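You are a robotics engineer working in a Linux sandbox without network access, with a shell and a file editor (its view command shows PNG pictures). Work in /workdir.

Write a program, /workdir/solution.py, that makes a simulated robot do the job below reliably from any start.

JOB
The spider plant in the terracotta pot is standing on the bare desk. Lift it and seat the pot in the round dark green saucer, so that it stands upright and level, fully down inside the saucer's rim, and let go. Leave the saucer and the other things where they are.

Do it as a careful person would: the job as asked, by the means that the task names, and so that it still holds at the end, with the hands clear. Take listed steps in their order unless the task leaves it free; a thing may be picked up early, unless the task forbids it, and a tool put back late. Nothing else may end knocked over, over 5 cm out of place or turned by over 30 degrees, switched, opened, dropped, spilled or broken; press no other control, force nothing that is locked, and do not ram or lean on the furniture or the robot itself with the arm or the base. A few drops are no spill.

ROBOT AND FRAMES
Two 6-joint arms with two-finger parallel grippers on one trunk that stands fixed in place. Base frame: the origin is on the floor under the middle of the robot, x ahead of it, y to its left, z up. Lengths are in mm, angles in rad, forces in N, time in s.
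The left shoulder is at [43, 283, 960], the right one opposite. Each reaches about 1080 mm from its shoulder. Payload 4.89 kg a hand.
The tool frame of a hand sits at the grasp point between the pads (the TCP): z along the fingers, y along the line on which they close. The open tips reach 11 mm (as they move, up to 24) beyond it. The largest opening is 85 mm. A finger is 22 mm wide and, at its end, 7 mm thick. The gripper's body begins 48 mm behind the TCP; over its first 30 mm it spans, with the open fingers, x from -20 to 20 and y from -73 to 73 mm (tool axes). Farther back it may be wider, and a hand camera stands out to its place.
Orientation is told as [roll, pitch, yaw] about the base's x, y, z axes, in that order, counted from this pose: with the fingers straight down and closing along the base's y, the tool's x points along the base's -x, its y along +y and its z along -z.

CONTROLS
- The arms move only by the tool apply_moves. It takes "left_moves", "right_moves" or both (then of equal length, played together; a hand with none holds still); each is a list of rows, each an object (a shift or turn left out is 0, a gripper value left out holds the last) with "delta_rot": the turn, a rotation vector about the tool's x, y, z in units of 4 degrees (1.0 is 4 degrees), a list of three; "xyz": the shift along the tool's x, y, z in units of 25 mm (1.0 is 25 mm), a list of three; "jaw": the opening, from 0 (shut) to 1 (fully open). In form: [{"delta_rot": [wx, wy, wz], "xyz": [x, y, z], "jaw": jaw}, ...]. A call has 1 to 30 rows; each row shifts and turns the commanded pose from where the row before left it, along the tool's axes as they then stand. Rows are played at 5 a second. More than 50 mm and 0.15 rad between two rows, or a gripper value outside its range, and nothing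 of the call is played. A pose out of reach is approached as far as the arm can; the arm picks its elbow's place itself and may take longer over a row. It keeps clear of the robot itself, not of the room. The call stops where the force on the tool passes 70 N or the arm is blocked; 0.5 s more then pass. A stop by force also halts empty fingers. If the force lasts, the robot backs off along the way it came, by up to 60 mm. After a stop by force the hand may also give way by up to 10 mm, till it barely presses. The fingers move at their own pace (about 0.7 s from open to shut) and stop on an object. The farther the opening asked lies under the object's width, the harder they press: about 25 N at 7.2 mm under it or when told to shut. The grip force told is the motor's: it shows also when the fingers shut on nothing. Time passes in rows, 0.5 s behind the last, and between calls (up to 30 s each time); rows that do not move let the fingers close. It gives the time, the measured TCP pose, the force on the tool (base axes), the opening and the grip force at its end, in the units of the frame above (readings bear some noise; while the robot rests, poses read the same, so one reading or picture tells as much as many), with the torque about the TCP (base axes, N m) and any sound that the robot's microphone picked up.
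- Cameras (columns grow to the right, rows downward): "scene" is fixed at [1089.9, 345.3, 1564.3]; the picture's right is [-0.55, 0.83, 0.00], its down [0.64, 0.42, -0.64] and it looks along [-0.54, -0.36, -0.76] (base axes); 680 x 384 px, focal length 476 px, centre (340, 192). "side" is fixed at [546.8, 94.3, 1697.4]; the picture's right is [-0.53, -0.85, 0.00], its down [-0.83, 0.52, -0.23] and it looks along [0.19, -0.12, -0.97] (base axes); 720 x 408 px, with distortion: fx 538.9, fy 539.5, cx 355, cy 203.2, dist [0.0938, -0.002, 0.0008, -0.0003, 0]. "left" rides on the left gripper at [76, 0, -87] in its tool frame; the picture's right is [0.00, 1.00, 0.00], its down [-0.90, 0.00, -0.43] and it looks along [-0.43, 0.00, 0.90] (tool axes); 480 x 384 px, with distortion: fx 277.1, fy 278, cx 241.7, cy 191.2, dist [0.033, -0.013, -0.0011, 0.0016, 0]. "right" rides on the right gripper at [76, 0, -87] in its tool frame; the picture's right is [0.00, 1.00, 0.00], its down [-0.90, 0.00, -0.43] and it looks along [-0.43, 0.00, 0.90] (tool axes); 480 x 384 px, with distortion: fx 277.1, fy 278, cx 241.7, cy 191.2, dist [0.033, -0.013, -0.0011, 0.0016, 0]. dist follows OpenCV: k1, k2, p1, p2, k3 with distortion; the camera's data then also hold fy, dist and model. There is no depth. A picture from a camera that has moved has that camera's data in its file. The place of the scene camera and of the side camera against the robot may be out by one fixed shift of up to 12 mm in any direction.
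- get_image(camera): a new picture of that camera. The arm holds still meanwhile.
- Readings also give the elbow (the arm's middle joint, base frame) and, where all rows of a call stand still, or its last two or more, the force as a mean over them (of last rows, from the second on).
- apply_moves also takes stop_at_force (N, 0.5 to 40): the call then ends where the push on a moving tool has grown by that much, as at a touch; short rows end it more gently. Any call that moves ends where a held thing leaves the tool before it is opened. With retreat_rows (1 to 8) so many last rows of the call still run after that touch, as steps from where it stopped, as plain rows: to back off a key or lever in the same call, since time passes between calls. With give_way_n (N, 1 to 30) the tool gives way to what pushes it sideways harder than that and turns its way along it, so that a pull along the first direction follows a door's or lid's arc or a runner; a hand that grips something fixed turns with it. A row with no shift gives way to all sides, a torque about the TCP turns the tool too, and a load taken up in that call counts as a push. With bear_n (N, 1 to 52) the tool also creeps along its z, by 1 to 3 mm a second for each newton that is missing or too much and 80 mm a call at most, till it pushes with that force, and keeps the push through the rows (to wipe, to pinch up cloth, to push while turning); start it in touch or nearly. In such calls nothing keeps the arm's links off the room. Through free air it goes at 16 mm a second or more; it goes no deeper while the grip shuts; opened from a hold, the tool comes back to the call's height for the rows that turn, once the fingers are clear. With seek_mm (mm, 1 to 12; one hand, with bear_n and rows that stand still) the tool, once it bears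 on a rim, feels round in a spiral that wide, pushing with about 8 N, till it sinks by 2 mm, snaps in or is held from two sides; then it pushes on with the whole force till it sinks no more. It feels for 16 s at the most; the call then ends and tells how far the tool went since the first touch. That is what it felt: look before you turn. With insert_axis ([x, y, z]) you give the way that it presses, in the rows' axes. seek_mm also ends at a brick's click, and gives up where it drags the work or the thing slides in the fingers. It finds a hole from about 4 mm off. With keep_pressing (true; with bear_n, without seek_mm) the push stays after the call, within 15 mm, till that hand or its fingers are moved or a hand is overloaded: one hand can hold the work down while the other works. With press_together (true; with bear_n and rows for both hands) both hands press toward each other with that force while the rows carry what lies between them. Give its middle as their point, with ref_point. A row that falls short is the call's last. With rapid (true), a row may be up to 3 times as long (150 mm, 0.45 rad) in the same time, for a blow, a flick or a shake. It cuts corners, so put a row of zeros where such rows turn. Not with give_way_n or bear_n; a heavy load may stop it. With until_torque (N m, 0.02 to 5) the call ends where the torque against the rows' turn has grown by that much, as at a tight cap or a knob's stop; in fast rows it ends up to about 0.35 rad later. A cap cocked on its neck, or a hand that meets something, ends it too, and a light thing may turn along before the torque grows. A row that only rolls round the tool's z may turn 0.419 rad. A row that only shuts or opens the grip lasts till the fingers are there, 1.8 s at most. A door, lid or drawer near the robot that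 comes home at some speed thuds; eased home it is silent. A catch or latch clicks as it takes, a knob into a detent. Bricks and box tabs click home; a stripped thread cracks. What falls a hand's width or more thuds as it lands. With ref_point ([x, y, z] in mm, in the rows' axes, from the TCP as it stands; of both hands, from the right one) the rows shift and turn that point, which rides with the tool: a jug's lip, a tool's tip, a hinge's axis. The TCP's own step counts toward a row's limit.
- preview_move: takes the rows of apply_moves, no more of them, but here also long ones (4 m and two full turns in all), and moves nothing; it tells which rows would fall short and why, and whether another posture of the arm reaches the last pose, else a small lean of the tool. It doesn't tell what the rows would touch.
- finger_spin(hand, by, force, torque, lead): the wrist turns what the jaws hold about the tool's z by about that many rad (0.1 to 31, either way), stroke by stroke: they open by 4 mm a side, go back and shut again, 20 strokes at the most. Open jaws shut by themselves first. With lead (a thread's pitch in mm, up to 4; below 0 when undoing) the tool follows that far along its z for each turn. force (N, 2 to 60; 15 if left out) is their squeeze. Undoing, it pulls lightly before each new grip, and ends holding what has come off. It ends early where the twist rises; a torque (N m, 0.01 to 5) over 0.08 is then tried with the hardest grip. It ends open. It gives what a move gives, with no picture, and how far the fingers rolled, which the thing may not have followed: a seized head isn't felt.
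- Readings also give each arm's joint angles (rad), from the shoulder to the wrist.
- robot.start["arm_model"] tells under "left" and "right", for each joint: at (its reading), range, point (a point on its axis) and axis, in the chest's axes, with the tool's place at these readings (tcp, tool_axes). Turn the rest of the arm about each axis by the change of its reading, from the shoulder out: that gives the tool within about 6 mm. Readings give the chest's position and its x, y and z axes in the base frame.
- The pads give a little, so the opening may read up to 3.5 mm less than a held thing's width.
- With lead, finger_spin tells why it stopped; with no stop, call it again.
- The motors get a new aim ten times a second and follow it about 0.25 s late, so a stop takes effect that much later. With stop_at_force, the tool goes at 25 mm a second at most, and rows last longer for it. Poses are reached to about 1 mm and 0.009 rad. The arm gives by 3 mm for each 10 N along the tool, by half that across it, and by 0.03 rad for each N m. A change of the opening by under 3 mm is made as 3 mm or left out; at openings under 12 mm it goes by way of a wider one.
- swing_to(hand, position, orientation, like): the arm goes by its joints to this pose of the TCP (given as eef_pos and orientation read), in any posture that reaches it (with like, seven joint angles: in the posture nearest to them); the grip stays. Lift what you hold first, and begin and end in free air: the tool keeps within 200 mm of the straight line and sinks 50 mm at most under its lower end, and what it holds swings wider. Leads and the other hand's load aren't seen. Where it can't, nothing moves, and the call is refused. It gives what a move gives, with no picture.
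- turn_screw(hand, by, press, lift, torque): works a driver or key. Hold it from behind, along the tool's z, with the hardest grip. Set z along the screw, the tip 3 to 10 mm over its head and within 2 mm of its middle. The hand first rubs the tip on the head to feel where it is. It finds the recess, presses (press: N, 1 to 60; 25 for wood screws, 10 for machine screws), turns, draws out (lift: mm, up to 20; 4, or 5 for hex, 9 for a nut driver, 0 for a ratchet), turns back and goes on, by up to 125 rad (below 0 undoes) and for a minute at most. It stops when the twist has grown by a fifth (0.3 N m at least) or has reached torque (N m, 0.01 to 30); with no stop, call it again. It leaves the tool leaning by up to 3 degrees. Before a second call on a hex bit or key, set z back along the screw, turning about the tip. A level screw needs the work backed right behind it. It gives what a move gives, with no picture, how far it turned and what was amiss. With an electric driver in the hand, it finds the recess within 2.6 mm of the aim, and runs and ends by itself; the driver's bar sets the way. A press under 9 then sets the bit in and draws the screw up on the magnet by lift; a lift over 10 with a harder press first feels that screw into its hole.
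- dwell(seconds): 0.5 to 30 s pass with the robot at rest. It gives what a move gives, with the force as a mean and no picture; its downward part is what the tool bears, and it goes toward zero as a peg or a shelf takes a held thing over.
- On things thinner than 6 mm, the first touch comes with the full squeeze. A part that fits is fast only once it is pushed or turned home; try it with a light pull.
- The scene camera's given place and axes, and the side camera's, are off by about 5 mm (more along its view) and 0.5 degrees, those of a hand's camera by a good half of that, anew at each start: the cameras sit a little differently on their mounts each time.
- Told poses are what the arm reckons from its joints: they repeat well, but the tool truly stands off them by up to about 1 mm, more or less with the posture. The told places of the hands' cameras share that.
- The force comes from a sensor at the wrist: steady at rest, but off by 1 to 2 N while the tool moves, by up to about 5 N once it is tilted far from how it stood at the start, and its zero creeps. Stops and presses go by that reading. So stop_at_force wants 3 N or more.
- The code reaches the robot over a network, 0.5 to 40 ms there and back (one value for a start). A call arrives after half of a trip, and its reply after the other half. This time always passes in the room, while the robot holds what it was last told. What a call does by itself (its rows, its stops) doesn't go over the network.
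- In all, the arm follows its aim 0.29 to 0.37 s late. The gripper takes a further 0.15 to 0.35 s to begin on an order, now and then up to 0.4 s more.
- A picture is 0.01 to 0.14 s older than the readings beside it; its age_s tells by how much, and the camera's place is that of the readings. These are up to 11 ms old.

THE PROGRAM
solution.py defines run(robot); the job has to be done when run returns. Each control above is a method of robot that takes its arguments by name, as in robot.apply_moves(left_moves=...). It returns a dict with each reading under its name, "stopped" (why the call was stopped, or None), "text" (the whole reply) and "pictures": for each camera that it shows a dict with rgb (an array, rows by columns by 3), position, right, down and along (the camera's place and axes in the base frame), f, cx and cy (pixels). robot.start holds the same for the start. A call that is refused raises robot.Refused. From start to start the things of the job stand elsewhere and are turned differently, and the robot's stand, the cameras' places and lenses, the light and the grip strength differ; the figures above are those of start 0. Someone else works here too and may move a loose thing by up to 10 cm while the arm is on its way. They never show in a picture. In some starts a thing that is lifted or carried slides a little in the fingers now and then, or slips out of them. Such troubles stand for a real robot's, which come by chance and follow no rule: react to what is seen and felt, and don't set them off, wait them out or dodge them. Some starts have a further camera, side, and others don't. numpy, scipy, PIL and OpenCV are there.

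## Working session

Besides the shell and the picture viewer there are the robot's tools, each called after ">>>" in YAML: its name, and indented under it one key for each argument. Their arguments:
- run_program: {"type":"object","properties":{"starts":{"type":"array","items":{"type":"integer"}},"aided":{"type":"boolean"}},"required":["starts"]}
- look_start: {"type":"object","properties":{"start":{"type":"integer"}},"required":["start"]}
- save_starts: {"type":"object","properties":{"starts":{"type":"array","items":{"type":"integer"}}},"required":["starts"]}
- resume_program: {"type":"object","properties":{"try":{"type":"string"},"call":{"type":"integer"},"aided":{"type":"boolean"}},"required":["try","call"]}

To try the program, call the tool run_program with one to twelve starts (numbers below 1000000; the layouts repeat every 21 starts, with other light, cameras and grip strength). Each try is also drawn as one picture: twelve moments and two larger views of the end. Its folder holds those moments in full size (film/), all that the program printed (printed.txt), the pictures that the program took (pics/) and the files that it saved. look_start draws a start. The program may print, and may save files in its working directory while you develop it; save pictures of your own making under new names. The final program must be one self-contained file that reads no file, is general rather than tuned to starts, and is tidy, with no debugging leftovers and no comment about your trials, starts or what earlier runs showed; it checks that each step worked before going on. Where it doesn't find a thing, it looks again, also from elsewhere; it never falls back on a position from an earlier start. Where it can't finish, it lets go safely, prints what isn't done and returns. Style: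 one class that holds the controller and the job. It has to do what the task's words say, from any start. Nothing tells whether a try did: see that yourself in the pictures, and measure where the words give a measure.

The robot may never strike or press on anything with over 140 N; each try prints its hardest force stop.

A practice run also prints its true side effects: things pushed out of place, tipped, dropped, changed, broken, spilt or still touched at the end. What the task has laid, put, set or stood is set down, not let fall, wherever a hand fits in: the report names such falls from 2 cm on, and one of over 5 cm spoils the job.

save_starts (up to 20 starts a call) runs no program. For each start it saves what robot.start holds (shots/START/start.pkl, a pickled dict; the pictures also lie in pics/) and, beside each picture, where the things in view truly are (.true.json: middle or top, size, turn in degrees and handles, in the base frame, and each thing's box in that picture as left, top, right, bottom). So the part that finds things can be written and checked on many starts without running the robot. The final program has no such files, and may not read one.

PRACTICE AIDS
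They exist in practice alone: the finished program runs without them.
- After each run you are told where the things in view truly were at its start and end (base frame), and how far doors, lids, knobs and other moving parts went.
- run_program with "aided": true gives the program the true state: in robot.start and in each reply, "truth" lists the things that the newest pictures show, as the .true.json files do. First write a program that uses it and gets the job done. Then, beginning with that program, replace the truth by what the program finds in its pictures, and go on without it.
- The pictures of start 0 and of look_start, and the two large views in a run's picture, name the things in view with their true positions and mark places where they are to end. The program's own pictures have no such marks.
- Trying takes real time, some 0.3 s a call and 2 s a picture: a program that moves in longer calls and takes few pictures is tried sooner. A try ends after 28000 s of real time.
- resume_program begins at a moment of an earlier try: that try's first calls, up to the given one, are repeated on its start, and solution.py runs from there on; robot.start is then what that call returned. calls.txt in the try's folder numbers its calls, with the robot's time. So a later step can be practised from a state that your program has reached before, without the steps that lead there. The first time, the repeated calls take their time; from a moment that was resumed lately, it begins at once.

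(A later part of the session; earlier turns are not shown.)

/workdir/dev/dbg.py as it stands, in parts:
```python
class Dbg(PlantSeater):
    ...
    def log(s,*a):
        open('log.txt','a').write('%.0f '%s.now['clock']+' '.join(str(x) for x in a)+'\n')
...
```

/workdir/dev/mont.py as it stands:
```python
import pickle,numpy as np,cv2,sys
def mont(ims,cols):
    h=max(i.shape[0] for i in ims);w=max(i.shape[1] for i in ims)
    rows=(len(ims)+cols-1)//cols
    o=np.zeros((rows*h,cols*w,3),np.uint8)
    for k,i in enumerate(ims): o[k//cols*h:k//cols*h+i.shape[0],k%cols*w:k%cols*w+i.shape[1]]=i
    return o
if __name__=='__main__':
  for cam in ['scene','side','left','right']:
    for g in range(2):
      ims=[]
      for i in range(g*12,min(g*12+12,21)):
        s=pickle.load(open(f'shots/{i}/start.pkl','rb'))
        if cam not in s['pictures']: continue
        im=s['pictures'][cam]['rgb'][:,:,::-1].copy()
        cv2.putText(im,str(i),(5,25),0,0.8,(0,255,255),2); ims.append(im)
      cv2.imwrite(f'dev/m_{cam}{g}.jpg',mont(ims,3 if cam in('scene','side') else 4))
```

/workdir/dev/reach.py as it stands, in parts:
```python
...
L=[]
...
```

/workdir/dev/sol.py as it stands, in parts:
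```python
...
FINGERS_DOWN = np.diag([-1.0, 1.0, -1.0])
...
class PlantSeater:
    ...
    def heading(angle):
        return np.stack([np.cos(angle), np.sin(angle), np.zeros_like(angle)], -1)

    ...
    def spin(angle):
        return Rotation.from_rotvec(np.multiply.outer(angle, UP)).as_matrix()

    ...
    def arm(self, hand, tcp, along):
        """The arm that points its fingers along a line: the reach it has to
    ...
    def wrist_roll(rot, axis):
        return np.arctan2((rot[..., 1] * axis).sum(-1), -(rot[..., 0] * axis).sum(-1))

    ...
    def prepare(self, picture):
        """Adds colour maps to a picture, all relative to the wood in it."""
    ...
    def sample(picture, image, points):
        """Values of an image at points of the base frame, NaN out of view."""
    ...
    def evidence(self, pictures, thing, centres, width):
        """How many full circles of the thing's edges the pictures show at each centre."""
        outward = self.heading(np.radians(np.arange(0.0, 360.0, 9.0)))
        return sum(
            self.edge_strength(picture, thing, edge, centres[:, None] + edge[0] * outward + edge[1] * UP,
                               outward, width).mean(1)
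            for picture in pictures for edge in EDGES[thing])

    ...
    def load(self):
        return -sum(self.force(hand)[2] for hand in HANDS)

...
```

```bash
cd /workdir; cat dev/dbg.py; cat dev/lg.py; cat dev/t_plan.py; cat dev/t_vis.py; cat dev/util.py
```

```text
class Dbg(PlantSeater):
    T={}
    def log(s,*a):
        open('log.txt','a').write('%.0f '%s.now['clock']+' '.join(str(x) for x in a)+'\n')
    def snap(s,cams):
        ps=[]
        for c in cams:
            o=s.robot.get_image(camera=c); ps.append(s.prepare(o['pictures'][c]))
            t=o.get('truth') or []
            if isinstance(t,dict): t=t.get('things',[])
            for x in t:
                k={'spider plant':'pot','saucer':'saucer','plant saucer':'saucer'}.get(x['name'])
                if k: s.T[k]=x
        return ps
    def tru(s,k):
        x=s.T.get(k)
        if not x: return ''
        return 'true %s %s'%(x.get('centre') or x.get('top'),(x['foot_top_z'][0],x['tilt'],x['yaw']+90) if k=='pot' else '')
    def locate(s,p,thing,near,span):
        r=super().locate(p,thing,near,span); s.log('locate',thing,len(p),r[0].round(1),round(r[1],2),s.tru(thing)); return r
    def pot_height(s,p):
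        r=super().pot_height(p); s.log('height',r[0].round(1),round(r[1],2),'belief',s.pot.round(1),s.tru('pot')); return r
    def measure_turn(s,p,pot):
        r=super().measure_turn(p,pot); s.log('turn',np.degrees(r[0]).round(),round(r[1],2)); return r
    def plan_hold(s,*a):
        r=super().plan_hold(*a); s.log('plan %.1f sw%d'%(r[0],np.degrees(r[2]).round()),*['| az%d %s cl%d'%(np.degrees(g['azimuth']+s.turn)%360,g['kind'].astype(int).tolist(),g['clear']) for g in r[1].values()]); return r
    def state(s):
        return 'push %s load %.1f net %.0f T %s w %s'%(s.pushes().round(1),s.load(),np.hypot(*(s.force('left')+s.force('right'))[:2]),[round(float(np.linalg.norm(s.now[h+'_ft_torque'])),1) for h in HANDS],[s.now[h+'_width'] for h in HANDS])
    def nudge(s,*a,**k):
        r=super().nudge(*a,**k); (s.pushes().max()>20 or not r or len(a)>1 or k) and s.log('nudge',s.state(),s.now['stopped'] or ''); return r
    def bear(s,shift,swing=0.):
        try: super().bear(shift,swing)
        finally: s.log('bear',s.pot.round(1),'t%.0f'%np.degrees(s.turn),'d',np.subtract(*s.held_places().values()).round(1),s.state())
    def travel(s,goals,guard=None):
        r=super().travel(goals,guard)
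        if not r: s.log('TRAVEL FAILED',{h:(g[0].round(),s.pose(h)[0]) for h,g in goals.items()},s.now['stopped'])
        return r
    def require(s,c,t):
        if not c: s.log('TROUBLE',t)
        PlantSeater.require(c,t)
def run(robot):
    Dbg(robot).run()
import sys,glob,re
for d in sorted(glob.glob(f'/workdir/runs/{sys.argv[1]}*')):
    print('==',d[14:]); L=open(d+'/log.txt').read().splitlines()
    b=[l for l in L if ' bear ' in l]
    for l in L:
        if re.search(sys.argv[2] if len(sys.argv)>2 else r'plan|TROUBLE|FAILED|height|stopped|locate saucer 2',l): print(l[:150])
    print('last bear:',b[-1][:130] if b else ''); print(*[l[:130] for l in L[-2:]],sep='\n')
import sys,time,pickle,numpy as np,types
from sol import *
from reach import L
r=types.SimpleNamespace(start=pickle.load(open('../shots/0/start.pkl','rb')))
t=time.time();S=PlantSeater(r);print(time.time()-t,S.grips['cost'].shape)
def desc(S,c,h,sw):
    o='%.1f sw%d '%(c,np.degrees(sw).round())
    for k,g in h.items():
        sp=[S.arm(k,p+S.spin(t)@g['tcp'],S.spin(t)@g['rot'][:,2])[0] for p,t in((S.pot,S.turn),(S.saucer,S.turn+sw))]
        o+='| az%d %s cl%d sp%d,%d c%.1f '%(np.degrees(g['azimuth']+S.turn)%360,g['kind'].astype(int).tolist(),g['clear'],*sp,g['cost'])
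    return o
if __name__=='__main__':
  for i in (list(map(int,sys.argv[1:])) or range(21)):
    c,s,yaw=L[i];S.pot=np.array([c[0],c[1],750.]);S.saucer=np.array([s[0],s[1],750.]);S.turn=np.radians(yaw+90)
    t=time.time();print(i,int(yaw+90),desc(S,*S.plan_hold()))
  print(time.time()-t)
from t_plan import *
from util import truth
R={}
for i in range(40):
    T=truth(i);st=pickle.load(open(f'../shots/{i}/start.pkl','rb'))
    tr={'pot':np.array([*T['spider plant']['centre'][:2],750.]),'saucer':np.array([*T['saucer']['top'][:2],750.])}
    for n in('scene','side'):
        p=S.prepare(st['pictures'][n])
        for k in tr:
            t=time.time();e,sc=S.locate([p],k,*WORKSPACE); R.setdefault((n,k),[]).append((S.gap(e,tr[k]),sc,i))
            if k=='pot' and S.gap(e,tr[k])<30:
                a,f=S.measure_turn([p],e); R.setdefault((n,'turn'),[]).append((abs((np.degrees(a)-T['spider plant']['yaw']+90)%360-180),f,i))
for k,v in R.items():
    v=np.array(v);print(k,np.percentile(v[:,0],[50,90,100]).round(1),np.percentile(v[:,1],[0,10,50]).round(2),v[v[:,0]>25].round(2).tolist())
print(time.time()-t)
import numpy as np,cv2,json,glob,pickle
from mont import mont
def load(f):
    d=json.load(open(f[:-4]+'.json'))
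    for k in ('position','right','down','along','dist'):
        if k in d: d[k]=np.array(d[k],float)
    d['rgb']=cv2.imread(f)[:,:,::-1].copy(); return d
def proj(p,X):
    q=(X-p['position'])@np.array([p['right'],p['down'],p['along']]).T
    z=np.maximum(q[...,2],1e-3); x=q[...,0]/z;y=q[...,1]/z
    k1,k2,p1,p2,k3=p.get('dist',np.zeros(5)); r=np.minimum(x*x+y*y,2)
    g=1+r*(k1+r*(k2+r*k3))
    return np.stack([p['f']*(x*g+2*p1*x*y+p2*(r+2*x*x))+p['cx'],p.get('fy',p['f'])*(y*g+p1*(r+2*y*y)+2*p2*x*y)+p['cy']],-1)
def truth(i):
    T={}
    for f in glob.glob(f'/workdir/shots/{i}/pics/*.true.json'):
        for t in json.load(open(f))['things']: T[t['name']]=t
    return T
```

```bash
cd /workdir; sed -n 238,380p dev/sol.py; cat dev/kin.py
```

```text
        return turns[fit.argmax()], fit.max()

    # ------------------------------------------------------------ planning

    def build_leaf_field(self):
        """Distance to the nearest leaf on a grid in the pot's frame."""
        free = np.ones(FIELD_SHAPE, bool)
        free[tuple(np.rint((self.leaves - FIELD_CORNER) / FIELD_CELL).astype(int).T)] = False
        return ndimage.distance_transform_edt(free, sampling=FIELD_CELL).astype(np.float32)

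    def leaf_distance(self, points):
        cells = np.rint((points - FIELD_CORNER) / FIELD_CELL).astype(int)
        cells = np.clip(cells, 0, np.array(FIELD_SHAPE) - 1)
        return self.leaf_field[cells[..., 0], cells[..., 1], cells[..., 2]]

    @staticmethod
    def hand_balls(opening):
        """Balls (x, y, z, radius) that cover the fingers, and those that cover the rest of a hand."""
        tip, finger, link = TIP_REACH[opening], opening / 2 + 4, 37 + opening / 5
        fingers = [(x, finger, tip - back, 6) for x in (-6, 6) for back in (5, 17, 29)]
        fingers += [(0, finger + 9, tip - 44, 15)]
        body = [(0, link, -45, 19), (0, link, -68, 19), (0, 20, -66, 19),
                (0, 0, -100, 38), (0, 0, -135, 38), (0, 0, -190, 45), (0, 0, -242, 50),
                (48, 0, -108, 20), (78, 0, -105, 22), (-33, 0, -115, 23)]
        return [np.unique(np.concatenate([part, np.multiply(part, [1.0, -1.0, 1.0, 1.0])]), axis=0)
                for part in (fingers, body)]

    def shape_grip(self, pitch, slant, opening, roll):
        """The pose that sets both finger tips on the pot's wall at azimuth 0,
        and half the angle that they span."""
        along = -(np.cos(pitch) * self.heading(slant) + np.sin(pitch) * UP)
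        across = self.unit(np.cross([1.0, 0.0, -POT_TAPER], along))
        rot = np.column_stack([np.cross(across, along), across, along])
        width, corner = (11.0, 7.0) if roll else (max(opening / 2, 7.0), 11.0)
        height = HOLD_HEIGHT - width * abs(across[2])
        radius = POT_FOOT_RADIUS + POT_TAPER * height
        half = np.arcsin(width * abs(across[1]) / radius)
        touch = np.array([radius * np.cos(half), 0.0, height])
        return touch - rot @ [corner, 0.0, TIP_REACH[opening]], rot @ self.spin(roll), half

    def build_grips(self):
        """All the ways for one hand to come to the pot and bear on it, each
        with a cost, as arrays by azimuth and kind in the pot's frame."""
        azimuths = np.radians(np.arange(0.0, 360.0, 3.0))
        spins = self.spin(azimuths)
        kinds = []
        for pitch, slant, (opening, roll), back in itertools.product(
                (15, 25, 35), range(-45, 46, 15), HAND_FORMS, (35.0, 75.0, 130.0)):
            tcp, rot, half = self.shape_grip(*np.radians([pitch, slant]), opening, np.radians(roll))
            fingers, body = self.hand_balls(opening)
            balls = np.concatenate([fingers, body])
            centres, radii = tcp + balls[:, :3] @ rot.T, balls[:, 3]
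            spread = np.hypot(centres[:, 0], centres[:, 1])
            wall = np.minimum(POT_FOOT_RADIUS + POT_TAPER * centres[:, 2], POT_RIM_RADIUS)
            room = np.hypot(np.maximum(spread - wall, 0), np.maximum(centres[:, 2] - POT_HEIGHT, 0))
            if (room - radii)[len(fingers):].min() < 2.0:
                continue
            near = np.array([STAND_OFF, 0.0, 0.0])
            far = near - back * rot[:, 2]
            way = np.concatenate([[np.zeros(3)], np.linspace(near, far, int(back / 15) + 1),
                                  far + np.outer(np.arange(20.0, 220.0, 20.0), UP)])
            swept = (centres + way[:, None]).reshape(-1, 3) @ spins.transpose(0, 2, 1)
            clear = (self.leaf_distance(swept) - np.tile(radii, len(way))).min(1)
            lowest = (centres[:, 2] - radii)[spread + radii > 150.0].min()
            cost = (0.3 * np.maximum(24 - clear, 0) + 2 * np.maximum(11 - clear, 0)
                    + 0.05 * (abs(slant) + abs(pitch - 30) + 85 - opening)
                    + 0.01 * abs(back - 75) + 0.08 * max(100 - lowest, 0))
            same = np.ones(len(azimuths))
            kinds.append(dict(tcp=spins @ tcp, rot=spins @ rot, near=spins @ near, far=spins @ far,
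                              azimuth=azimuths, half=half * same, opening=opening * same, cost=cost,
                              clear=clear, kind=np.outer(same,[pitch,slant,opening,roll,back])))
        return {key: np.stack([kind[key] for kind in kinds], 1) for key in kinds[0]}

    def strain(self, hand, grip, pot, turn, resting):
        """What it costs the arm to bear on a pot that stands so; at a resting
        pot, the hand also has to come or go."""
        spin = self.spin(turn)
        rot = spin @ grip["rot"]
        ways = [(0.0, 0.0)] + [(grip["far"], 8.0), (grip["far"] + 120.0 * UP, 25.0)] * resting
        cost = 0.0
        for shift, grace in ways:
            spare, axis, links = self.arm(hand, pot + (grip["tcp"] + shift) @ spin.T, rot[..., 2])
            clear = self.leaf_distance((links - pot) @ spin).min(-1) - 50.0
            cost = np.maximum(cost, (
                0.15 * np.maximum(45 - grace - spare, 0) + 3 * np.maximum(14 - grace - spare, 0)
                + 0.2 * np.maximum(30 - clear, 0) + 2 * np.maximum(10 - clear, 0)
                + np.maximum(DESK_Z + 110 - links[..., 2].min(-1), 0)
                + 300 * np.maximum(abs(self.wrist_roll(rot, axis)) - 2.75, 0)))
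        return cost

    def carry_strain(self, hand, grip, swing):
        """The worst strain on the way to the saucer, the pot turning by swing."""
        return np.max([
            self.strain(hand, grip, self.pot + part * (self.saucer - self.pot) + 20.0 * UP,
                        self.turn + part * swing, part == 1.0)
            for part in (0.33, 0.67, 1.0)], axis=0)

    def swing_cost(self, swing):
        """Turning costs a little, and more if it takes the long leaves over the desk."""
        trailing = self.unit(np.array(LEAVES[0][-1]) * [1.0, 1.0, 0.0])
        before, after = (np.arccos(-(self.spin(t) @ trailing)[0]) for t in (self.turn, self.turn + swing))
        return 3.5 * abs(swing) + 10.0 * max(after - max(before, 1.0), 0.0)

    def plan_hold(self):
        """Chooses the pair of grips that best serves from the pot's place to the saucer."""
        grips, rows = self.grips, np.arange(len(self.grips["cost"]))
        first = {hand: self.strain(hand, grips, self.pot, self.turn, True) for hand in HANDS}
        plans = []
        for swing in SWINGS:
            costs = [grips["cost"] + np.maximum(first[hand], self.carry_strain(hand, grips, swing))
                     for hand in HANDS]
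            left, right = ({key: value[rows, cost.argmin(1)]
                            for key, value in dict(grips, cost=cost).items()} for cost in costs)
            askew = abs((left["azimuth"][:, None] - right["azimuth"]) % (2 * np.pi) - np.pi)
            askew /= left["half"][:, None] + right["half"]
            total = left["cost"][:, None] + right["cost"] + 8 * askew + 100 * np.maximum(askew - 0.55, 0)
            i, j = np.unravel_index(total.argmin(), total.shape)
            plans.append((total[i, j] + self.swing_cost(swing),
                          {"left": {key: value[i] for key, value in left.items()},
                           "right": {key: value[j] for key, value in right.items()}}, swing))
        return min(plans, key=lambda plan: plan[0])

    # ---------------------------------------------------------- controller

    def pose(self, hand):
        rot = Rotation.from_euler("xyz", self.now[hand + "_orientation"]).as_matrix()
        return np.array(self.now[hand + "_eef_pos"], float), rot @ FINGERS_DOWN

    def force(self, hand):
        return np.array(self.now[hand + "_ft_force"], float) - self.zero[hand]

    def play(self, waypoints, **options):
        """Takes the commanded poses through the waypoints; tells whether nothing stopped them."""
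        for first in range(0, len(waypoints), 30):
            moves = {}
            for waypoint in waypoints[first:first + 30]:
                for hand, (tcp, rot) in waypoint.items():
                    at, axes = self.aim[hand]
                    turn = Rotation.from_matrix(axes.T @ rot).as_rotvec()
                    moves.setdefault(hand + "_moves", []).append(
                        {"xyz": (axes.T @ (tcp - at) / 25).tolist(),
                         "delta_rot": (np.degrees(turn) / 4).tolist()})
                    self.aim[hand] = tcp, rot
import numpy as np,pickle
from scipy.spatial.transform import Rotation as Rot
s=pickle.load(open('/workdir/shots/0/start.pkl','rb'))
for h in ('left','right'):
    m=s['arm_model'][h]
    P=np.array(m['point']);A=np.array(m['axis']);t=np.array(m['tcp'])
    def perp(a,b,ax): d=b-a; return np.linalg.norm(d-ax*(d@ax)), d@ax
    print(perp(P[1],P[3],A[1]),perp(P[3],P[4],A[1]),perp(P[4],P[5],A[1]),perp(P[0],P[1],A[1]),perp(P[5],P[6],A[1]),perp(P[0],t,A[1]),t-P[6])
```

```bash
cd /workdir; ls runs/011_start18 runs/011_start18/pics | head -60; awk '$1>325 && $1<356' runs/011_start18/log.txt | cut -c1-190; grep -n "" runs/011_start18/calls.txt | awk -F: '{print}' | grep -E " 3(4[0-9]|5[0-2])\.[0-9]" | cut -c1-250 | head -20
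```

```text
runs/011_start18:
calls.txt
film
film.png
log.txt
pics
printed.txt
solution.py

runs/011_start18/pics:
000_left.json
000_left.png
000_right.json
000_right.png
000_scene.json
000_scene.png
000_side.json
000_side.png
004_scene.json
004_scene.png
005_side.json
005_side.png
009_left.json
009_left.png
010_scene.json
010_scene.png
011_side.json
011_side.png
017_left.json
017_left.png
018_right.json
018_right.png
022_left.json
022_left.png
023_right.json
023_right.png
025_left.json
025_left.png
026_right.json
026_right.png
043_left.json
043_left.png
044_right.json
044_right.png
049_left.json
049_left.png
050_right.json
050_right.png
051_left.json
051_left.png
052_right.json
052_right.png
075_scene.json
075_scene.png
076_side.json
076_side.png
082_left.json
082_left.png
083_scene.json
083_scene.png
335 nudge push [20.2 24.2] load 5.0 net 4 T [0.8, 0.5] w [86.1, 0.0] 
336 nudge push [28.6 32.6] load 8.2 net 5 T [0.9, 0.5] w [86.4, 0.0] 
336 nudge push [34.4 35.7] load 9.0 net 3 T [1.0, 0.5] w [86.4, 0.0] 
336 locate pot 2 [811.7 361.9 750. ] 1.2 true [814.0, 362.0, 846.0] (750.0, 0, 88.0)
337 bear [812.  362.1 759.1] t87 d [-1.8  0.   5. ] push [35.1 34.2] load 26.2 net 1 T [1.2, 0.8] w [86.4, 0.0]
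339 bear [812.2 362.5 783.7] t87 d [-0.7  0.   2.1] push [34.8 34.4] load 26.4 net 1 T [1.1, 0.8] w [86.4, 0.0]
340 bear [812.1 361.8 784.2] t87 d [-1.1  0.   1. ] push [35.4 35.2] load 26.2 net 0 T [1.1, 0.8] w [86.4, 0.0]
340 height 782.2 1.1 belief [812.1 361.8 784.2] true [815.0, 362.0, 879.0] (783.0, 0, 88.0)
340 height 782.2 1.1 belief [812.1 361.8 784.2] true [814.0, 362.0, 879.0] (783.0, 0, 88.0)
340 locate saucer 2 [856.8 360.4 750. ] 0.2 true [804.0, -36.0, 754.0] 
340 locate saucer 1 [812.7 -50.6 750. ] 0.81 true [804.0, -36.0, 754.0] 
340 locate saucer 1 [810.  -38.3 750. ] 0.65 true [804.0, -36.0, 754.0] 
342 bear [811.6 301.9 784.4] t89 d [ 0.8 -0.1 -1.2] push [34.8 34.5] load 25.3 net 1 T [0.9, 0.9] w [86.4, 0.0]
344 bear [811.9 243.  784.4] t91 d [ 2.4  0.3 -1.5] push [35.1 34.6] load 25.3 net 1 T [0.9, 0.8] w [86.4, 0.0]
346 bear [811.7 184.2 785. ] t93 d [ 1.5  0.2 -1.3] push [37.4 36.8] load 25.4 net 1 T [0.9, 0.9] w [86.4, 0.0]
347 bear [811.3 126.5 784.6] t96 d [ 2.2  0.4 -1.4] push [38.4 38. ] load 26.0 net 0 T [0.8, 0.8] w [86.4, 0.0]
348 bear [811.2 119.6 785. ] t98 d [ 8.4  0.8 -1.9] push [50.9 50.4] load 25.3 net 1 T [0.6, 0.8] w [86.4, 0.0]
349 bear [811.3 104.8 785.4] t100 d [15.1  2.  -2.2] push [64.2 63.5] load 19.2 net 1 T [0.8, 1.0] w [86.7, 0.0]
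350 TROUBLE the arms were stopped: stopped in row 3 (right hand): the force on the tool passed its limit at 79 N (the readings are from after the stop); the commanded pose is now the measure
350 bear [810.8  93.3 785.2] t102 d [23.4  6.1 -3. ] push [7.2 0.8] load -1.1 net 7 T [0.6, 0.5] w [85.8, 0.0]
352 nudge push [4.  0.1] load 3.3 net 4 T [0.6, 0.5] w [85.1, 0.0] 
228:228 342.5 s apply_moves
229:229 344.1 s apply_moves
230:230 345.8 s apply_moves
231:231 347.4 s apply_moves
232:232 348.2 s apply_moves
233:233 349.2 s apply_moves
234:234 350.3 s apply_moves
235:235 352.2 s apply_moves
```

```bash
cd /workdir; sed -n 380,408p dev/sol.py; grep plan runs/011_start18/log.txt; head -c 1500 runs/011_start18/printed.txt; ls runs/011_start18/pics | tail -n +60 | grep png | tr '\n' ' '; python3 -c "
import pickle
s=pickle.load(open('shots/0/start.pkl','rb'));print(s['arm_model']['right'])"
```

```text
                    self.aim[hand] = tcp, rot
            self.now = self.robot.apply_moves(**moves, **options)
            if self.now["stopped"]:
                self.aim = {hand: self.pose(hand) for hand in HANDS}
                return False
        return True

    def straight_path(self, hand, goal, count):
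        """Poses on a straight line to a goal, as far as the arm reaches them,
        with the last joint never passing its end stop."""
        ends = self.pose(hand), goal
        alongs = self.unit(np.linspace(*(rot[:, 2] for _, rot in ends), count + 1))
        tcps = self.within_reach(hand, np.linspace(*(tcp for tcp, _ in ends), count + 1), alongs)
        axes = self.arm(hand, tcps, alongs)[1]
        rolls = self.wrist_roll(ends[0][1], axes[0]), self.wrist_roll(ends[1][1], axes[-1])
        rots = np.stack([-axes, np.cross(axes, alongs), alongs], -1)
        return tcps, rots @ self.spin(np.linspace(*rolls, count + 1))

    def travel(self, goals, guard=None):
        """Moves empty hands to their goals, stopping at a touch if guarded;
        tells whether they arrived."""
        count, step = 1, 10.0 if guard else 35.0
        for hand, goal in goals.items():
            self.aim[hand] = self.pose(hand)
            tcps, rots = self.straight_path(hand, goal, 20)
            shifts = np.linalg.norm(np.diff(tcps, axis=0), axis=1)
            turns = Rotation.from_matrix(rots[:-1].transpose(0, 2, 1) @ rots[1:]).magnitude()
            count = max(count, int(20 * max(shifts.max() / step, turns.max() / 0.11)) + 1)
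        paths = {hand: self.straight_path(hand, goal, count) for hand, goal in goals.items()}
14 plan 5.8 sw0 | az88 [35, 0, 85, 0, 75] cl41 | az268 [25, 0, 0, 90, 75] cl20
106 plan 5.8 sw0 | az88 [35, 0, 85, 0, 75] cl41 | az268 [25, 0, 0, 90, 75] cl20
198 plan 6.2 sw0 | az87 [25, 0, 85, 0, 35] cl41 | az267 [25, 0, 0, 90, 75] cl20
292 plan 6.2 sw0 | az87 [25, 0, 85, 0, 35] cl41 | az267 [25, 0, 0, 90, 75] cl20
406 plan 7.8 sw0 | az66 [35, 15, 85, 0, 75] cl30 | az245 [25, -45, 0, 90, 75] cl24
502 plan 5.8 sw0 | az99 [25, 0, 85, 0, 75] cl41 | az279 [25, 0, 0, 90, 75] cl20
Starting over: the saucer is out of this hold's reach
Starting over: the saucer is out of this hold's reach
Starting over: the saucer is out of this hold's reach
Starting over: the arms were stopped: stopped in row 3 (right hand): the force on the tool passed its limit at 79 N (the readings are from after the stop); the commanded pose is now the measured one
Starting over: the pot has slipped
The pot sits in the saucer.
096_right.png 098_left.png 099_right.png 116_left.png 117_right.png 121_left.png 122_right.png 123_left.png 124_right.png 146_scene.png 147_side.png 152_left.png 153_scene.png 154_side.png 159_left.png 160_right.png 164_left.png 165_right.png 167_left.png 168_right.png 183_left.png 184_right.png 188_left.png 189_right.png 190_left.png 191_right.png 212_scene.png 213_side.png 218_left.png 219_scene.png 220_side.png 225_left.png 226_right.png 229_left.png 230_right.png 233_left.png 234_right.png 248_left.png 249_right.png 253_left.png 254_right.png 255_left.png 256_right.png 257_scene.png 258_side.png 274_scene.png 275_side.png 279_left.png 280_scene.png 281_side.png 282_scene.png 283_side.png 286_right.png 290_left.png 291_right.png 294_left.png 295_right.png 297_left.png 298_right.png 316_left.png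 317_right.png 321_left.png 322_right.png 323_left.png 324_right.png 329_left.png 330_right.png 349_scene.png 350_side.png 353_right.png 354_scene.png 355_side.png 359_left.png 360_right.png 364_left.png 365_right.png 367_left.png 368_right.png 385_left.png 386_right.png 390_left.png 391_right.png 392_left.png 393_right.png 396_left.png 397_right.png 415_left.png 416_right.png {'at': [0.09407, 0.17052, 0.0, 1.44985, 1.62019, 1.57097, 0.09268], 'range': [[-2.96706, 2.96706], [-1.65806, 1.95477], [0.0, 0.0], [0.03491, 2.86234], [-1.15192, 4.76475], [-2.96706, 2.96706], [-3.05433, 3.05433]], 'point': [[60.0, -420.0, 0.0], [47.1, -282.6, 0.0], [47.1, -282.6, 0.0], [131.2, -406.3, 418.8], [521.0, -369.5, 399.4], [509.0, -243.1, 399.4], [608.6, -233.7, 299.4]], 'axis': [[0.0, 0.0, 1.0], [-0.0939, 0.9956, 0.0], [0.0, 0.0, 0.0], [-0.0939, 0.9956, 0.0], [0.0939, -0.9956, 0.0], [-0.9956, -0.0939, 0.0001], [-0.0001, -0.0002, -1.0]], 'slides': [False, False, False, False, False, False, False], 'tcp': [608.6, -233.7, 157.4], 'tool_axes': [[-1.0, -0.0014, 0.0001], [-0.0014, 1.0, -0.0002], [-0.0001, -0.0002, -1.0]]}
```

```bash
cd /workdir; cp solution.py dev/last_full.py; cat > solution.py <<'E'
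import numpy as np
from scipy.spatial.transform import Rotation as R
def run(robot):
    s=robot.start
    print(s['text'][:1500])
    mv={}
    for h in('left','right'):
        rot=R.from_euler('xyz',s[h+'_orientation']).as_matrix()@np.diag([-1.,1,-1])
        mv[h+'_moves']=[{'xyz':(rot.T@np.array([0,-12.,0])/25).tolist(),'delta_rot':(rot.T@np.array([0,0,0.45])/4).tolist()}]*14
    r=robot.preview_move(**mv)
    print(r['text'][:1500])
    r=robot.apply_moves(**{k:v[:5] for k,v in mv.items()})
    print(r['text'][:1800])
E
```

```text
(no output)
```

>>> resume_program:
  try: "011_start18"
  call: 231

```text
start 18: the program ran to its end; ended at 348 s after 2 calls; force stops 0; side effects: spider plant is still touched; picture: runs/012_start18/film.png
truly, at the start (base frame, mm): spider plant middle [809.0, 362.0, 846.0], turned -2.0 degrees; saucer top [804.0, -36.0, 754.0], turned 84.0 degrees; spider plant leaf twenty-one middle [781.0, 389.0, 938.0], turned to 0.2 degrees (shut -50.0, open 12.0); spider plant leaf eleven middle [824.0, 394.0, 1016.0], turned to 0.2 degrees (shut -50.0, open 12.0); spider plant leaf seven middle [714.0, 287.0, 958.0], turned to 0.3 degrees (shut -50.0, open 12.0); spider plant leaf ten middle [824.0, 367.0, 1021.0], turned to 0.2 degrees (shut -50.0, open 12.0); spider plant leaf nineteen middle [803.0, 372.0, 949.0], turned to 0.2 degrees (shut -50.0, open 12.0); spider plant leaf twenty middle [818.0, 388.0, 938.0], turned to 0.2 degrees (shut -50.0, open 12.0); spider plant leaf eight middle [768.0, 278.0, 971.0], turned to 0.4 degrees (shut -50.0, open 12.0); spider plant leaf nine middle [781.0, 282.0, 985.0], turned to 0.3 degrees (shut -50.0, open 12.0); spider plant leaf one middle [656.0, 163.0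, 942.0], turned to 0.1 degrees (shut -50.0, open 12.0); spider plant leaf thirteen middle [870.0, 350.0, 969.0], turned to 0.2 degrees (shut -50.0, open 12.0); spider plant leaf fourteen middle [876.0, 360.0, 947.0], turned to 0.2 degrees (shut -50.0, open 12.0); spider plant leaf twelve middle [876.0, 324.0, 987.0], turned to 0.2 degrees (shut -50.0, open 12.0); spider plant leaf two middle [678.0, 169.0, 883.0], turned to 0.3 degrees (shut -50.0, open 12.0); long dead leaf middle [743.0, 250.0, 853.0], turned -2.0 degrees
truly, at the end (base frame, mm): spider plant middle [815.0, 119.0, 880.0], turned 7.0 degrees; saucer top [804.0, -36.0, 754.0], turned 84.0 degrees; thin dead leaf middle [857.0, 18.0, 907.0], turned 7.0 degrees; withered leaf end middle [791.0, -20.0, 904.0], turned to 0.0 degrees (shut -60.0, open 60.0); spider plant leaf sixteen middle [877.0, -17.0, 922.0], turned to -0.0 degrees (shut -50.0, open 12.0); spider plant leaf seventeen middle [887.0, -31.0, 918.0], turned to -0.1 degrees (shut -50.0, open 12.0); long dead leaf middle [768.0, -2.0, 889.0], turned 7.0 degrees; spider plant leaf eighteen middle [902.0, -14.0, 927.0], turned to -0.0 degrees (shut -50.0, open 12.0); spider plant leaf three middle [758.0, -54.0, 923.0], turned to -0.1 degrees (shut -50.0, open 12.0); spider plant leaf eight middle [787.0, 32.0, 1007.0], turned to 0.1 degrees (shut -50.0, open 12.0); spider plant leaf twenty middle [819.0, 147.0, 972.0], turned to -0.1 degrees (shut -50.0, open 12.0); spider plant leaf twenty-one middle [782.0, 142.0, 973.0], turned to -0.1 degrees (shut -50.0, open 12.0); spider plant leaf fifteen middle [917.0, 31.0, 966.0], turned to 0.0 degrees (shut -50.0, open 12.0); spider plant leaf nine middle [799.0, 37.0, 1020.0], turned to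 0.0 degrees (shut -50.0, open 12.0); spider plant leaf six middle [725.0, -55.0, 917.0], turned to -0.1 degrees (shut -50.0, open 12.0); spider plant leaf nineteen middle [807.0, 129.0, 984.0], turned to -0.0 degrees (shut -50.0, open 12.0)
truly, parts that move: spider plant leaf twenty-one turns from -50 (shut) to 12 (open) degrees: 0.2 at the start, -0.1 to 0.2 on the way, -0.1 at the end; spider plant leaf eleven turns from -50 (shut) to 12 (open) degrees: 0.2 at the start, -0.1 to 0.2 on the way, -0.1 at the end; spider plant leaf seven turns from -50 (shut) to 12 (open) degrees: 0.3 at the start, 0 to 0.3 on the way, -0 at the end; spider plant leaf ten turns from -50 (shut) to 12 (open) degrees: 0.2 at the start, -0 to 0.2 on the way, -0 at the end; spider plant leaf nineteen turns from -50 (shut) to 12 (open) degrees: 0.2 at the start, 0 to 0.2 on the way, -0 at the end; spider plant leaf twenty turns from -50 (shut) to 12 (open) degrees: 0.2 at the start, -0.1 to 0.2 on the way, -0.1 at the end; spider plant leaf eight turns from -50 (shut) to 12 (open) degrees: 0.4 at the start, 0.1 to 0.4 on the way, 0.1 at the end; spider plant leaf nine turns from -50 (shut) to 12 (open) degrees: 0.3 at the start, 0 to 0.3 on the way, 0 at the end
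clock: 347.4
left_eef_pos: [801.7, 234.5, 917.9]
left_orientation: [0.021, 1.127, 1.707]
left_ft_force: [-3.1, 40.0, -8.6]
left_ft_torque: [0.47, -0.02, 0.66]
left_width: 86.4
left_gripper_force: 1.6
left_joint angles: [-0.232, 0.742, 0.0, 1.445, 1.943, 0.459, 1.309]
left_elbow: [341.1, 479.0, 1272.9]
right_eef_pos: [825.3, 0.9, 928.4]
right_orientation: [-1.106, -0.011, -3.081]
right_ft_force: [-0.9, -35.6, -11.5]
right_ft_torque: [-0.72, -0.07, -0.34]
right_width: 0.0
right_gripper_force: 19.8
right_joint angles: [0.091, 0.944, 0.0, 1.093, 2.086, 0.466, -3.079]
right_elbow: [402.1, -382.1, 1209.0]
left joints allow a turn about the tool's z of: [4.363, -1.745]
right joints allow a turn about the tool's z of: [6.109, 0.0]
chest position: [0.6, 0.1, 960.0]
chest axes: [[1.0, -0.0001, -0.0008], [0.0001, 1.0, -0.0002], [0.0008, 0.0002, 1.0]]
right hand would fall short: row 1, 3, 5, 7, 9, 11, 13 (row 1: joint 6 at its end (1 is at the shoulder); short by 14.0 mm and 0.035 rad; another posture of the arm reaches the last pose)
clock: 348.2
left_eef_pos: [801.4, 227.0, 917.8]
left_orientation: [0.018, 1.127, 1.716]
left_ft_force: [-4.5, 53.7, -8.1]
left_ft_torque: [0.5, -0.05, 0.51]
left_width: 86.4
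left_gripper_force: 2.4
left_joint angles: [-0.222, 0.74, 0.0, 1.463, 2.002, 0.454, 1.356]
left_elbow: [340.9, 476.0, 1273.9]
right_eef_pos: [827.3, -6.4, 929.1]
right_orientation: [-1.103, -0.01, -3.084]
right_ft_force: [1.1, -48.9, -10.9]
right_ft_torque: [-0.72, 0.01, -0.4]
right_width: 0.0
right_gripper_force: 19.3
right_joint angles: [0.082, 0.941, 0.0, 1.094, 2.07, 0.468, -3.089]
right_elbow: [401.9, -385.1, 1210.0]
right hand out of reach, approached as far as the arm can: row 1 (row 1: joint 6 at its end (1 is at the shoulder); short by 14.0 mm and 0.035 rad)
left joints allow a turn about the tool's z of: [4.363, -1.571]
right joints allow a turn about the tool's z of: [6.109, 0.0]
chest position: [0.5, 0.1, 960.0]
chest axes: [[1.0, 0.0, -0.0007], [0.0, 1.0, -0.0001], [0.0007, 0.0001, 1.0]]
```

```bash
cd /workdir; cp dev/last_full.py solution.py; cd dev; cat > t4.py <<'E'
from t_plan import *
from util import *
for h,p,o in(('left',[801.7,234.5,917.9],[0.021,1.127,1.707]),('right',[825.3,0.9,928.4],[-1.106,-0.011,-3.081])):
    rot=Rotation.from_euler('xyz',o).as_matrix()@FINGERS_DOWN
    sp,ax,_=S.arm(h,np.array(p),rot[:,2]);print(h,sp,S.wrist_roll(rot,ax))
# colour stats
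import os
for d in sorted(glob.glob('../runs/01[01]_*'))+sorted(glob.glob('../runs/00[38]_*')):
    n=int(d.split('start')[1]);c,s,yaw=L[n%21]
    fs=sorted(glob.glob(d+'/pics/*.png'))
    st={'sau':[],'leaf':[]}
    for f in fs[:40]:
        if not('left' in f or 'right' in f):continue
        p=S.prepare(load(f))
        level=np.log(cv2.GaussianBlur(p['rgb'].astype(np.float32),(0,0),0.8)+8)
        red,yel=level[...,0]-level[...,1],level[...,1]-level[...,2]
        wood=(red>0.17)&(red<0.38)&(yel>0.25)
        if wood.mean()<0.02: continue
        ims=[red-np.median(red[wood]),yel-np.median(yel[wood]),level[...,1]-np.median(level[...,1][wood])]
        ring=np.array([s[0],s[1],765.])+np.concatenate([r*S.heading(np.radians(np.arange(0,360,5.))) for r in(78,84,90)])
        lv=np.array([c[0],c[1],750.])+S.leaves[np.hypot(*S.leaves[:,:2].T)>110]@S.spin(np.radians(yaw+90)).T
        for k,P in(('sau',ring),('leaf',lv)):
            v=np.stack([S.sample(p,im,P) for im in ims+[p['green']]],1);v=v[v[:,3]>0.5]
            st[k].append(v[:,:3])
    print(d[8:],*[(k,np.percentile(np.concatenate(v),[10,50,90],axis=0).T.round(2).tolist()) for k,v in st.items() if v and len(np.concatenate(v))],sep='\n   ')
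E
python3 t4.py
```

```text
2.08229660987854 (120, 252)
left 202.82211266328534 -1.3091693220599958
right 118.26917756992418 -3.075620106936927
010_start13
   ('sau', [[-0.36, -0.33, -0.22], [-0.19, 0.13, 0.43], [-1.0, -0.59, -0.16]])
   ('leaf', [[-0.32, -0.22, -0.09], [0.25, 0.5, 1.02], [-0.69, -0.15, 0.23]])
010_start15
   ('sau', [[-0.39, -0.36, -0.28], [-0.03, 0.03, 0.13], [-0.6, -0.43, -0.24]])
   ('leaf', [[-0.33, -0.19, -0.09], [0.31, 0.58, 1.04], [-0.51, 0.01, 0.26]])
011_start15
   ('sau', [[-0.39, -0.31, -0.15], [-0.02, 0.1, 0.68], [-0.54, -0.33, 0.27]])
   ('leaf', [[-0.4, -0.25, -0.1], [0.26, 0.61, 1.11], [-0.47, 0.02, 0.4]])
011_start18
   ('sau', [[-0.38, -0.35, -0.26], [-0.01, 0.12, 0.57], [-0.52, -0.3, 0.09]])
   ('leaf', [[-0.33, -0.25, -0.1], [0.26, 0.61, 1.06], [-0.47, -0.04, 0.32]])
011_start4
   ('sau', [[-0.4, -0.36, -0.29], [-0.12, 0.05, 0.21], [-1.12, -0.48, -0.3]])
   ('leaf', [[-0.31, -0.21, -0.1], [0.23, 0.52, 0.94], [-0.68, -0.1, 0.29]])
011_start7
   ('sau', [[-0.38, -0.34, -0.24], [-0.04, 0.11, 0.68], [-1.08, -0.43, -0.01]])
   ('leaf', [[-0.36, -0.24, -0.1], [0.26, 0.6, 1.04], [-0.61, -0.11, 0.27]])
003_start0
   ('sau', [[-0.37, -0.35, -0.3], [-0.04, 0.08, 0.18], [-0.62, -0.42, -0.27]])
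   ('leaf', [[-0.3, -0.21, -0.09], [0.3, 0.64, 1.06], [-0.55, -0.04, 0.29]])
008_start20
   ('sau', [[-0.38, -0.32, -0.23], [-0.02, 0.13, 0.49], [-1.23, -0.57, -0.09]])
   ('leaf', [[-0.32, -0.19, -0.07], [0.34, 0.65, 1.09], [-0.65, -0.11, 0.45]])
```

```bash
cd /workdir/dev; cat > t5.py <<'E'
from t_plan import *
from util import *
import sol
def prep(p,top):
    q=S.prepare(p)
    level=np.log(cv2.GaussianBlur(p['rgb'].astype(np.float32),(0,0),0.8)+8)
    red,yel=level[...,0]-level[...,1],level[...,1]-level[...,2]
    wood=(red>0.17)&(red<0.38)&(yel>0.25)
    if wood.mean()<0.02: wood[:]=True
    yel=yel-np.median(yel[wood])
    q['green']=q['green']*np.clip((top-yel)/0.12,0,1)*np.clip((-q['red']-(0.1 if top<5 else -5))/0.1,0,1)
    return q
for d in sorted(glob.glob('../runs/011_*'))+sorted(glob.glob('../runs/00[38]_*')):
    n=int(d.split('start')[1]);c,s,yaw=L[n%21]
    s=np.array([s[0],s[1],750.]);c=np.array([c[0],c[1],750.])
    fs=[f for f in sorted(glob.glob(d+'/pics/*.png')) if 'left' in f or 'right' in f]
    fs=fs if len(fs)<30 else fs[2:12]+fs[-12:]
    out=[]
    for f in fs:
        p=load(f);o=[]
        for top in(9,0.42):
            q=prep(p,top)
            ax=[6.*np.arange(-k,k+1) for k in(25,80)]
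            C=np.array([800,0,750.])+np.array(list(itertools.product(*ax,[0.])))
            e=S.evidence([q],'saucer',C,7.);dd=np.hypot(*(C-s)[:,:2].T)
            o+=[e[dd<20].max(),e[dd>60].max()]
        out.append(o)
    out=np.array(out);print(d[8:],'false max',out[:,[1,3]].max(0).round(2),'true',[(round(a,2),round(b,2)) for a,b in out[:,[0,2]].tolist() if a>0.08])
E
time python3 t5.py
```

```text
2.3640971183776855 (120, 252)
011_start15 false max [0.36 0.13] true [(0.76, 0.76), (0.19, 0.08), (0.15, 0.02), (0.77, 0.77), (0.09, 0.03), (0.16, 0.01), (0.16, 0.01)]
011_start18 false max [0.33 0.18] true [(0.64, 0.64), (0.89, 0.82), (0.11, 0.03), (0.41, 0.4), (0.28, 0.15), (0.33, 0.33), (0.33, 0.08), (0.49, 0.48), (0.43, 0.14), (0.48, 0.47), (0.42, 0.14), (0.45, 0.45), (0.46, 0.21), (0.49, 0.48), (0.4, 0.28)]
011_start4 false max [0.36 0.19] true [(0.24, 0.24), (0.97, 0.97), (0.97, 0.97), (0.74, 0.74), (0.2, 0.2), (0.21, 0.21), (0.39, 0.39), (0.44, 0.44), (0.35, 0.35)]
011_start7 false max [0.36 0.18] true [(0.97, 0.97), (0.16, 0.16), (0.97, 0.97), (0.89, 0.89), (0.2, 0.09), (0.18, 0.1), (0.32, 0.17), (0.14, 0.01), (0.13, 0.13), (0.4, 0.4), (0.34, 0.34), (0.46, 0.45), (0.4, 0.4)]
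003_start0 false max [0.27 0.12] true [(0.48, 0.48), (0.84, 0.84), (0.95, 0.95)]
008_start20 false max [0.35 0.25] true [(0.97, 0.97), (0.14, 0.05), (0.21, 0.19), (0.37, 0.37), (0.36, 0.34), (0.42, 0.41), (0.44, 0.44)]
real	0m39.514s
user	0m33.341s
sys	0m6.340s
```

```bash
cd /workdir/dev; cat show.py; python3 show.py 3 1 ../runs/011_start18/pics/{297_left,298_right,396_left,397_right,415_left,416_right}.png
```

```text
import sys,cv2
sys.path.insert(0,'/workdir/dev')
from mont import mont
cols=int(sys.argv[1]); sc=float(sys.argv[2])
ims=[cv2.resize(cv2.imread(f),None,fx=sc,fy=sc,interpolation=cv2.INTER_CUBIC if sc>1 else cv2.INTER_AREA) for f in sys.argv[3:]]
cv2.imwrite('/workdir/dev/z.jpg',mont(ims,cols))
```

View /workdir/dev/z.jpg

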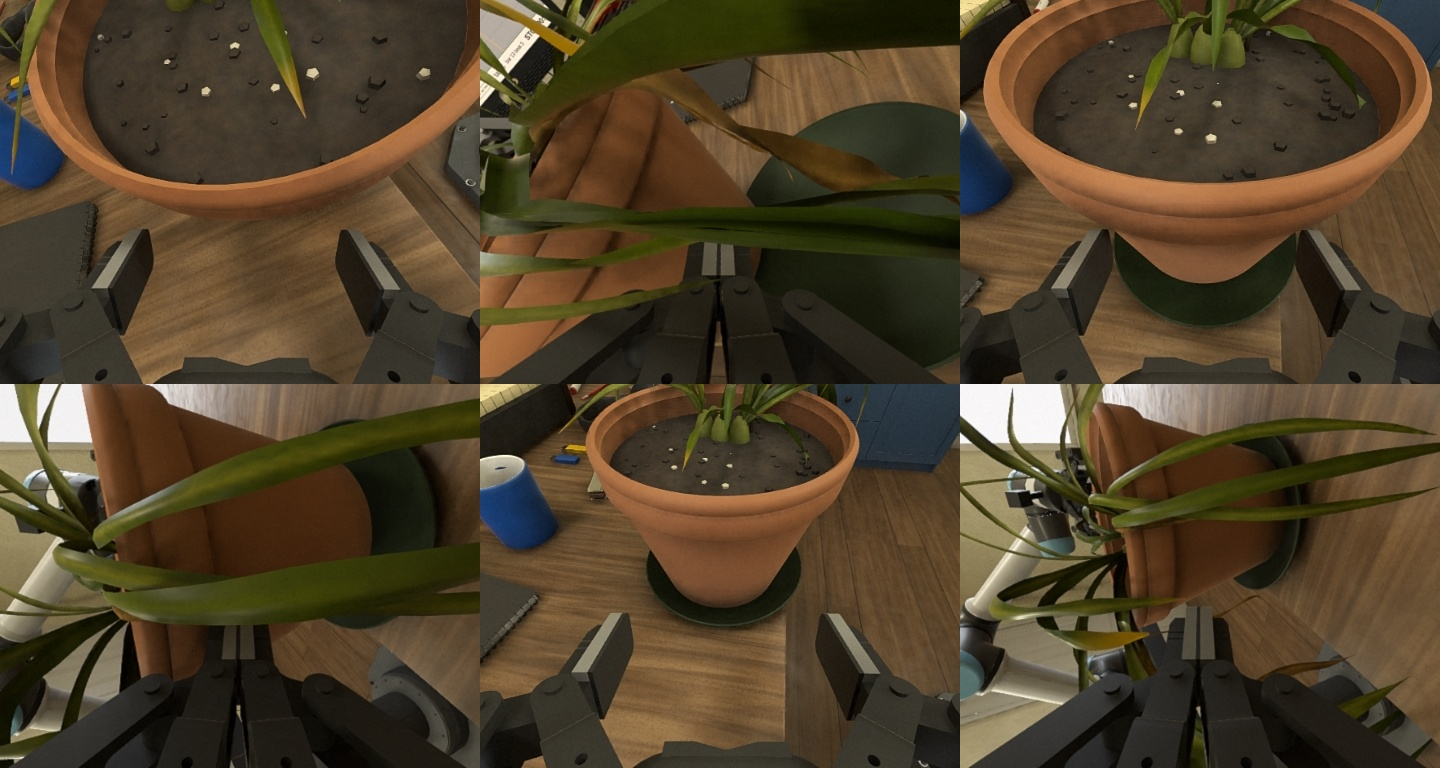

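```bash
cd /workdir; for r in 011_start4 011_start7 011_start18; do echo $r; tail -n 14 runs/$r/log.txt | cut -c1-130; done; cat > solution.py <<'E'
def run(robot):
    r=robot.preview_move(left_moves=[{'xyz':[0,0,0.1]}]*3,right_moves=[{'xyz':[0,0,-0.1]}]*3)
    print({k:v for k,v in r.items() if k!='pictures'})
E
```

```text
011_start4
85 bear [ 858.8 -306.   767.2] t0 d [ 0.2  0.3 -0.1] push [35.2 36.3] load 26.0 net 1 T [0.8, 0.5] w [86.1, 85.8]
86 bear [ 858.8 -306.3  764.3] t0 d [-0.2  0.1  0.6] push [35.4 36.4] load 25.3 net 1 T [0.7, 0.5] w [86.1, 85.8]
87 bear [ 858.5 -306.3  761.6] t0 d [ 0.4  0.5 -0.2] push [36.  36.7] load 26.0 net 1 T [0.7, 0.5] w [86.1, 85.8]
88 bear [ 858.9 -306.4  758.3] t0 d [0.7 0.  0.1] push [35.2 36. ] load 25.9 net 1 T [0.7, 0.4] w [86.1, 85.8]
88 bear [ 858.6 -306.   755.6] t0 d [0.3 0.  0.4] push [35.2 36.1] load 26.1 net 1 T [0.7, 0.4] w [86.1, 85.8]
89 bear [ 858.3 -306.3  754.4] t0 d [0.2 0.1 0.6] push [35.5 35.7] load 20.7 net 1 T [0.7, 0.6] w [86.1, 85.8]
90 bear [ 858.5 -306.3  754.2] t0 d [-0.2  0.   0.4] push [35.9 37.6] load 11.0 net 3 T [0.8, 0.7] w [86.1, 85.8]
91 bear [ 858.5 -306.4  754.2] t0 d [-0.4  0.1  0.5] push [35.2 35.4] load 7.7 net 1 T [0.8, 0.7] w [86.1, 85.8]
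92 bear [ 858.6 -306.3  754.1] t0 d [-0.2  0.   0.4] push [35.5 36.6] load 5.8 net 2 T [0.8, 0.7] w [86.1, 85.8]
93 bear [ 858.6 -306.2  754.1] t0 d [-0.1  0.1  0.4] push [35.9 36.7] load 2.4 net 1 T [0.8, 0.7] w [86.1, 85.8]
94 bear [ 858.6 -306.6  754. ] t0 d [-0.3  0.4  0.5] push [35.1 35.2] load -1.1 net 0 T [0.9, 0.8] w [85.8, 85.8]
96 nudge push [6.6 5.5] load -0.4 net 3 T [0.4, 0.4] w [85.8, 85.0] 
101 locate pot 2 [ 857.6 -305.   754.5] 1.67 true [857.0, -306.0, 850.0] (754.0, 0, 2.0)
101 locate saucer 2 [ 858.1 -306.7  750. ] 0.66 true [858.0, -306.0, 754.0] 
011_start7
88 bear [ 755.2 -441.3  771.6] t11 d [0.7 0.6 0.4] push [36.9 35.4] load 25.5 net 2 T [0.4, 1.0] w [85.7, 85.7]
89 bear [ 755.3 -441.5  768.4] t11 d [0.1 0.3 0.4] push [37.  36.6] load 26.0 net 1 T [0.4, 0.8] w [85.7, 85.7]
90 bear [ 755.8 -441.4  765.9] t11 d [-0.1  0.7 -0.6] push [34.9 35.2] load 25.4 net 1 T [0.4, 0.8] w [85.7, 85.7]
91 bear [ 755.6 -441.4  762.2] t11 d [ 0.1  0.8 -0.8] push [36.2 36.7] load 25.8 net 2 T [0.4, 0.8] w [85.7, 85.7]
92 bear [ 755.6 -441.4  759.5] t11 d [ 0.1  0.4 -0.4] push [36.8 36. ] load 25.7 net 2 T [0.4, 0.9] w [85.7, 85.7]
92 bear [ 755.5 -441.4  756.2] t11 d [0.3 0.3 0.1] push [36.5 36.5] load 25.1 net 1 T [0.4, 0.8] w [85.7, 85.7]
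94 bear [ 755.6 -441.4  754.4] t11 d [-0.4  0.4 -0.2] push [33.6 33.8] load 18.1 net 1 T [0.3, 0.7] w [85.7, 85.7]
94 bear [ 755.5 -441.5  754.4] t11 d [-0.5  0.3 -0.1] push [35.2 35.5] load 12.7 net 1 T [0.3, 0.7] w [85.7, 85.7]
95 bear [ 755.4 -441.5  754.2] t11 d [-0.6  0.2  0. ] push [35.2 35.1] load 3.9 net 1 T [0.3, 0.8] w [85.7, 85.7]
96 bear [ 755.6 -441.6  754.2] t11 d [0.1 0.2 0.2] push [36.3 35.4] load 2.9 net 3 T [0.3, 0.8] w [85.7, 85.7]
97 bear [ 755.6 -441.6  754.2] t11 d [-0.   0.3  0.1] push [34.8 34.7] load -1.0 net 1 T [0.3, 0.7] w [85.7, 85.7]
99 nudge push [-0.1 -0.3] load 0.2 net 1 T [0.2, 0.3] w [85.1, 85.1] 
104 locate pot 2 [ 753.3 -440.   754.5] 1.22 true [756.0, -444.0, 850.0] (754.0, 0, 12.0)
104 locate saucer 2 [ 757.1 -445.   750. ] 0.86 true [757.0, -445.0, 754.0] 
011_start18
555 bear [814.5 -46.3 767.4] t99 d [ 0.7 -0.1 -0.3] push [36.4 36.2] load 24.9 net 0 T [0.7, 0.9] w [86.1, 0.0]
556 bear [814.8 -46.4 764.7] t99 d [-0.3 -0.2 -0.6] push [36.1 35.2] load 25.4 net 1 T [0.6, 0.9] w [86.1, 0.0]
557 bear [814.7 -46.1 762. ] t99 d [ 0.1 -0.   0.4] push [36.5 36.1] load 24.8 net 0 T [0.7, 0.9] w [86.1, 0.0]
558 bear [815.1 -46.6 759.4] t99 d [ 0.5 -0.3 -0.9] push [36.9 36.4] load 25.0 net 1 T [0.6, 1.0] w [86.1, 0.0]
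559 bear [814.7 -46.3 755.8] t99 d [-0.1 -0.4 -1.1] push [36.1 36.5] load 25.2 net 1 T [0.6, 0.9] w [86.1, 0.0]
560 bear [814.8 -46.7 753. ] t99 d [-0.  -0.1 -0.6] push [34.8 35. ] load 24.6 net 0 T [0.7, 0.9] w [86.1, 0.0]
560 bear [814.7 -46.3 750.9] t99 d [ 0.  -0.1  0. ] push [36.4 36.8] load 22.0 net 1 T [0.6, 0.9] w [86.1, 0.0]
561 bear [814.6 -46.3 750.3] t99 d [-0.2 -0.3  0.2] push [35.1 34.1] load 11.3 net 2 T [0.6, 0.7] w [86.1, 0.0]
562 bear [814.8 -46.5 750.3] t99 d [-0.1 -0.5  0.2] push [36.8 36.9] load 8.7 net 3 T [0.6, 0.8] w [86.1, 0.0]
563 bear [814.9 -46.3 750.2] t99 d [-0.2 -0.5 -0.1] push [35.1 36.6] load 3.2 net 2 T [0.5, 0.6] w [86.1, 0.0]
564 bear [814.8 -46.4 750.1] t99 d [-0.1 -0.6  0. ] push [35.  35.5] load -0.2 net 1 T [0.5, 0.7] w [86.1, 0.0]
565 nudge push [1.3 1.9] load 0.1 net 3 T [0.6, 0.6] w [85.1, 0.0] 
571 locate pot 2 [814.  -42.3 754.5] 1.42 true [816.0, -43.0, 850.0] (754.0, 0, 98.0)
571 locate saucer 2 [812.6 -46.2 750. ] 0.85 true [809.0, -50.0, 754.0] 
```

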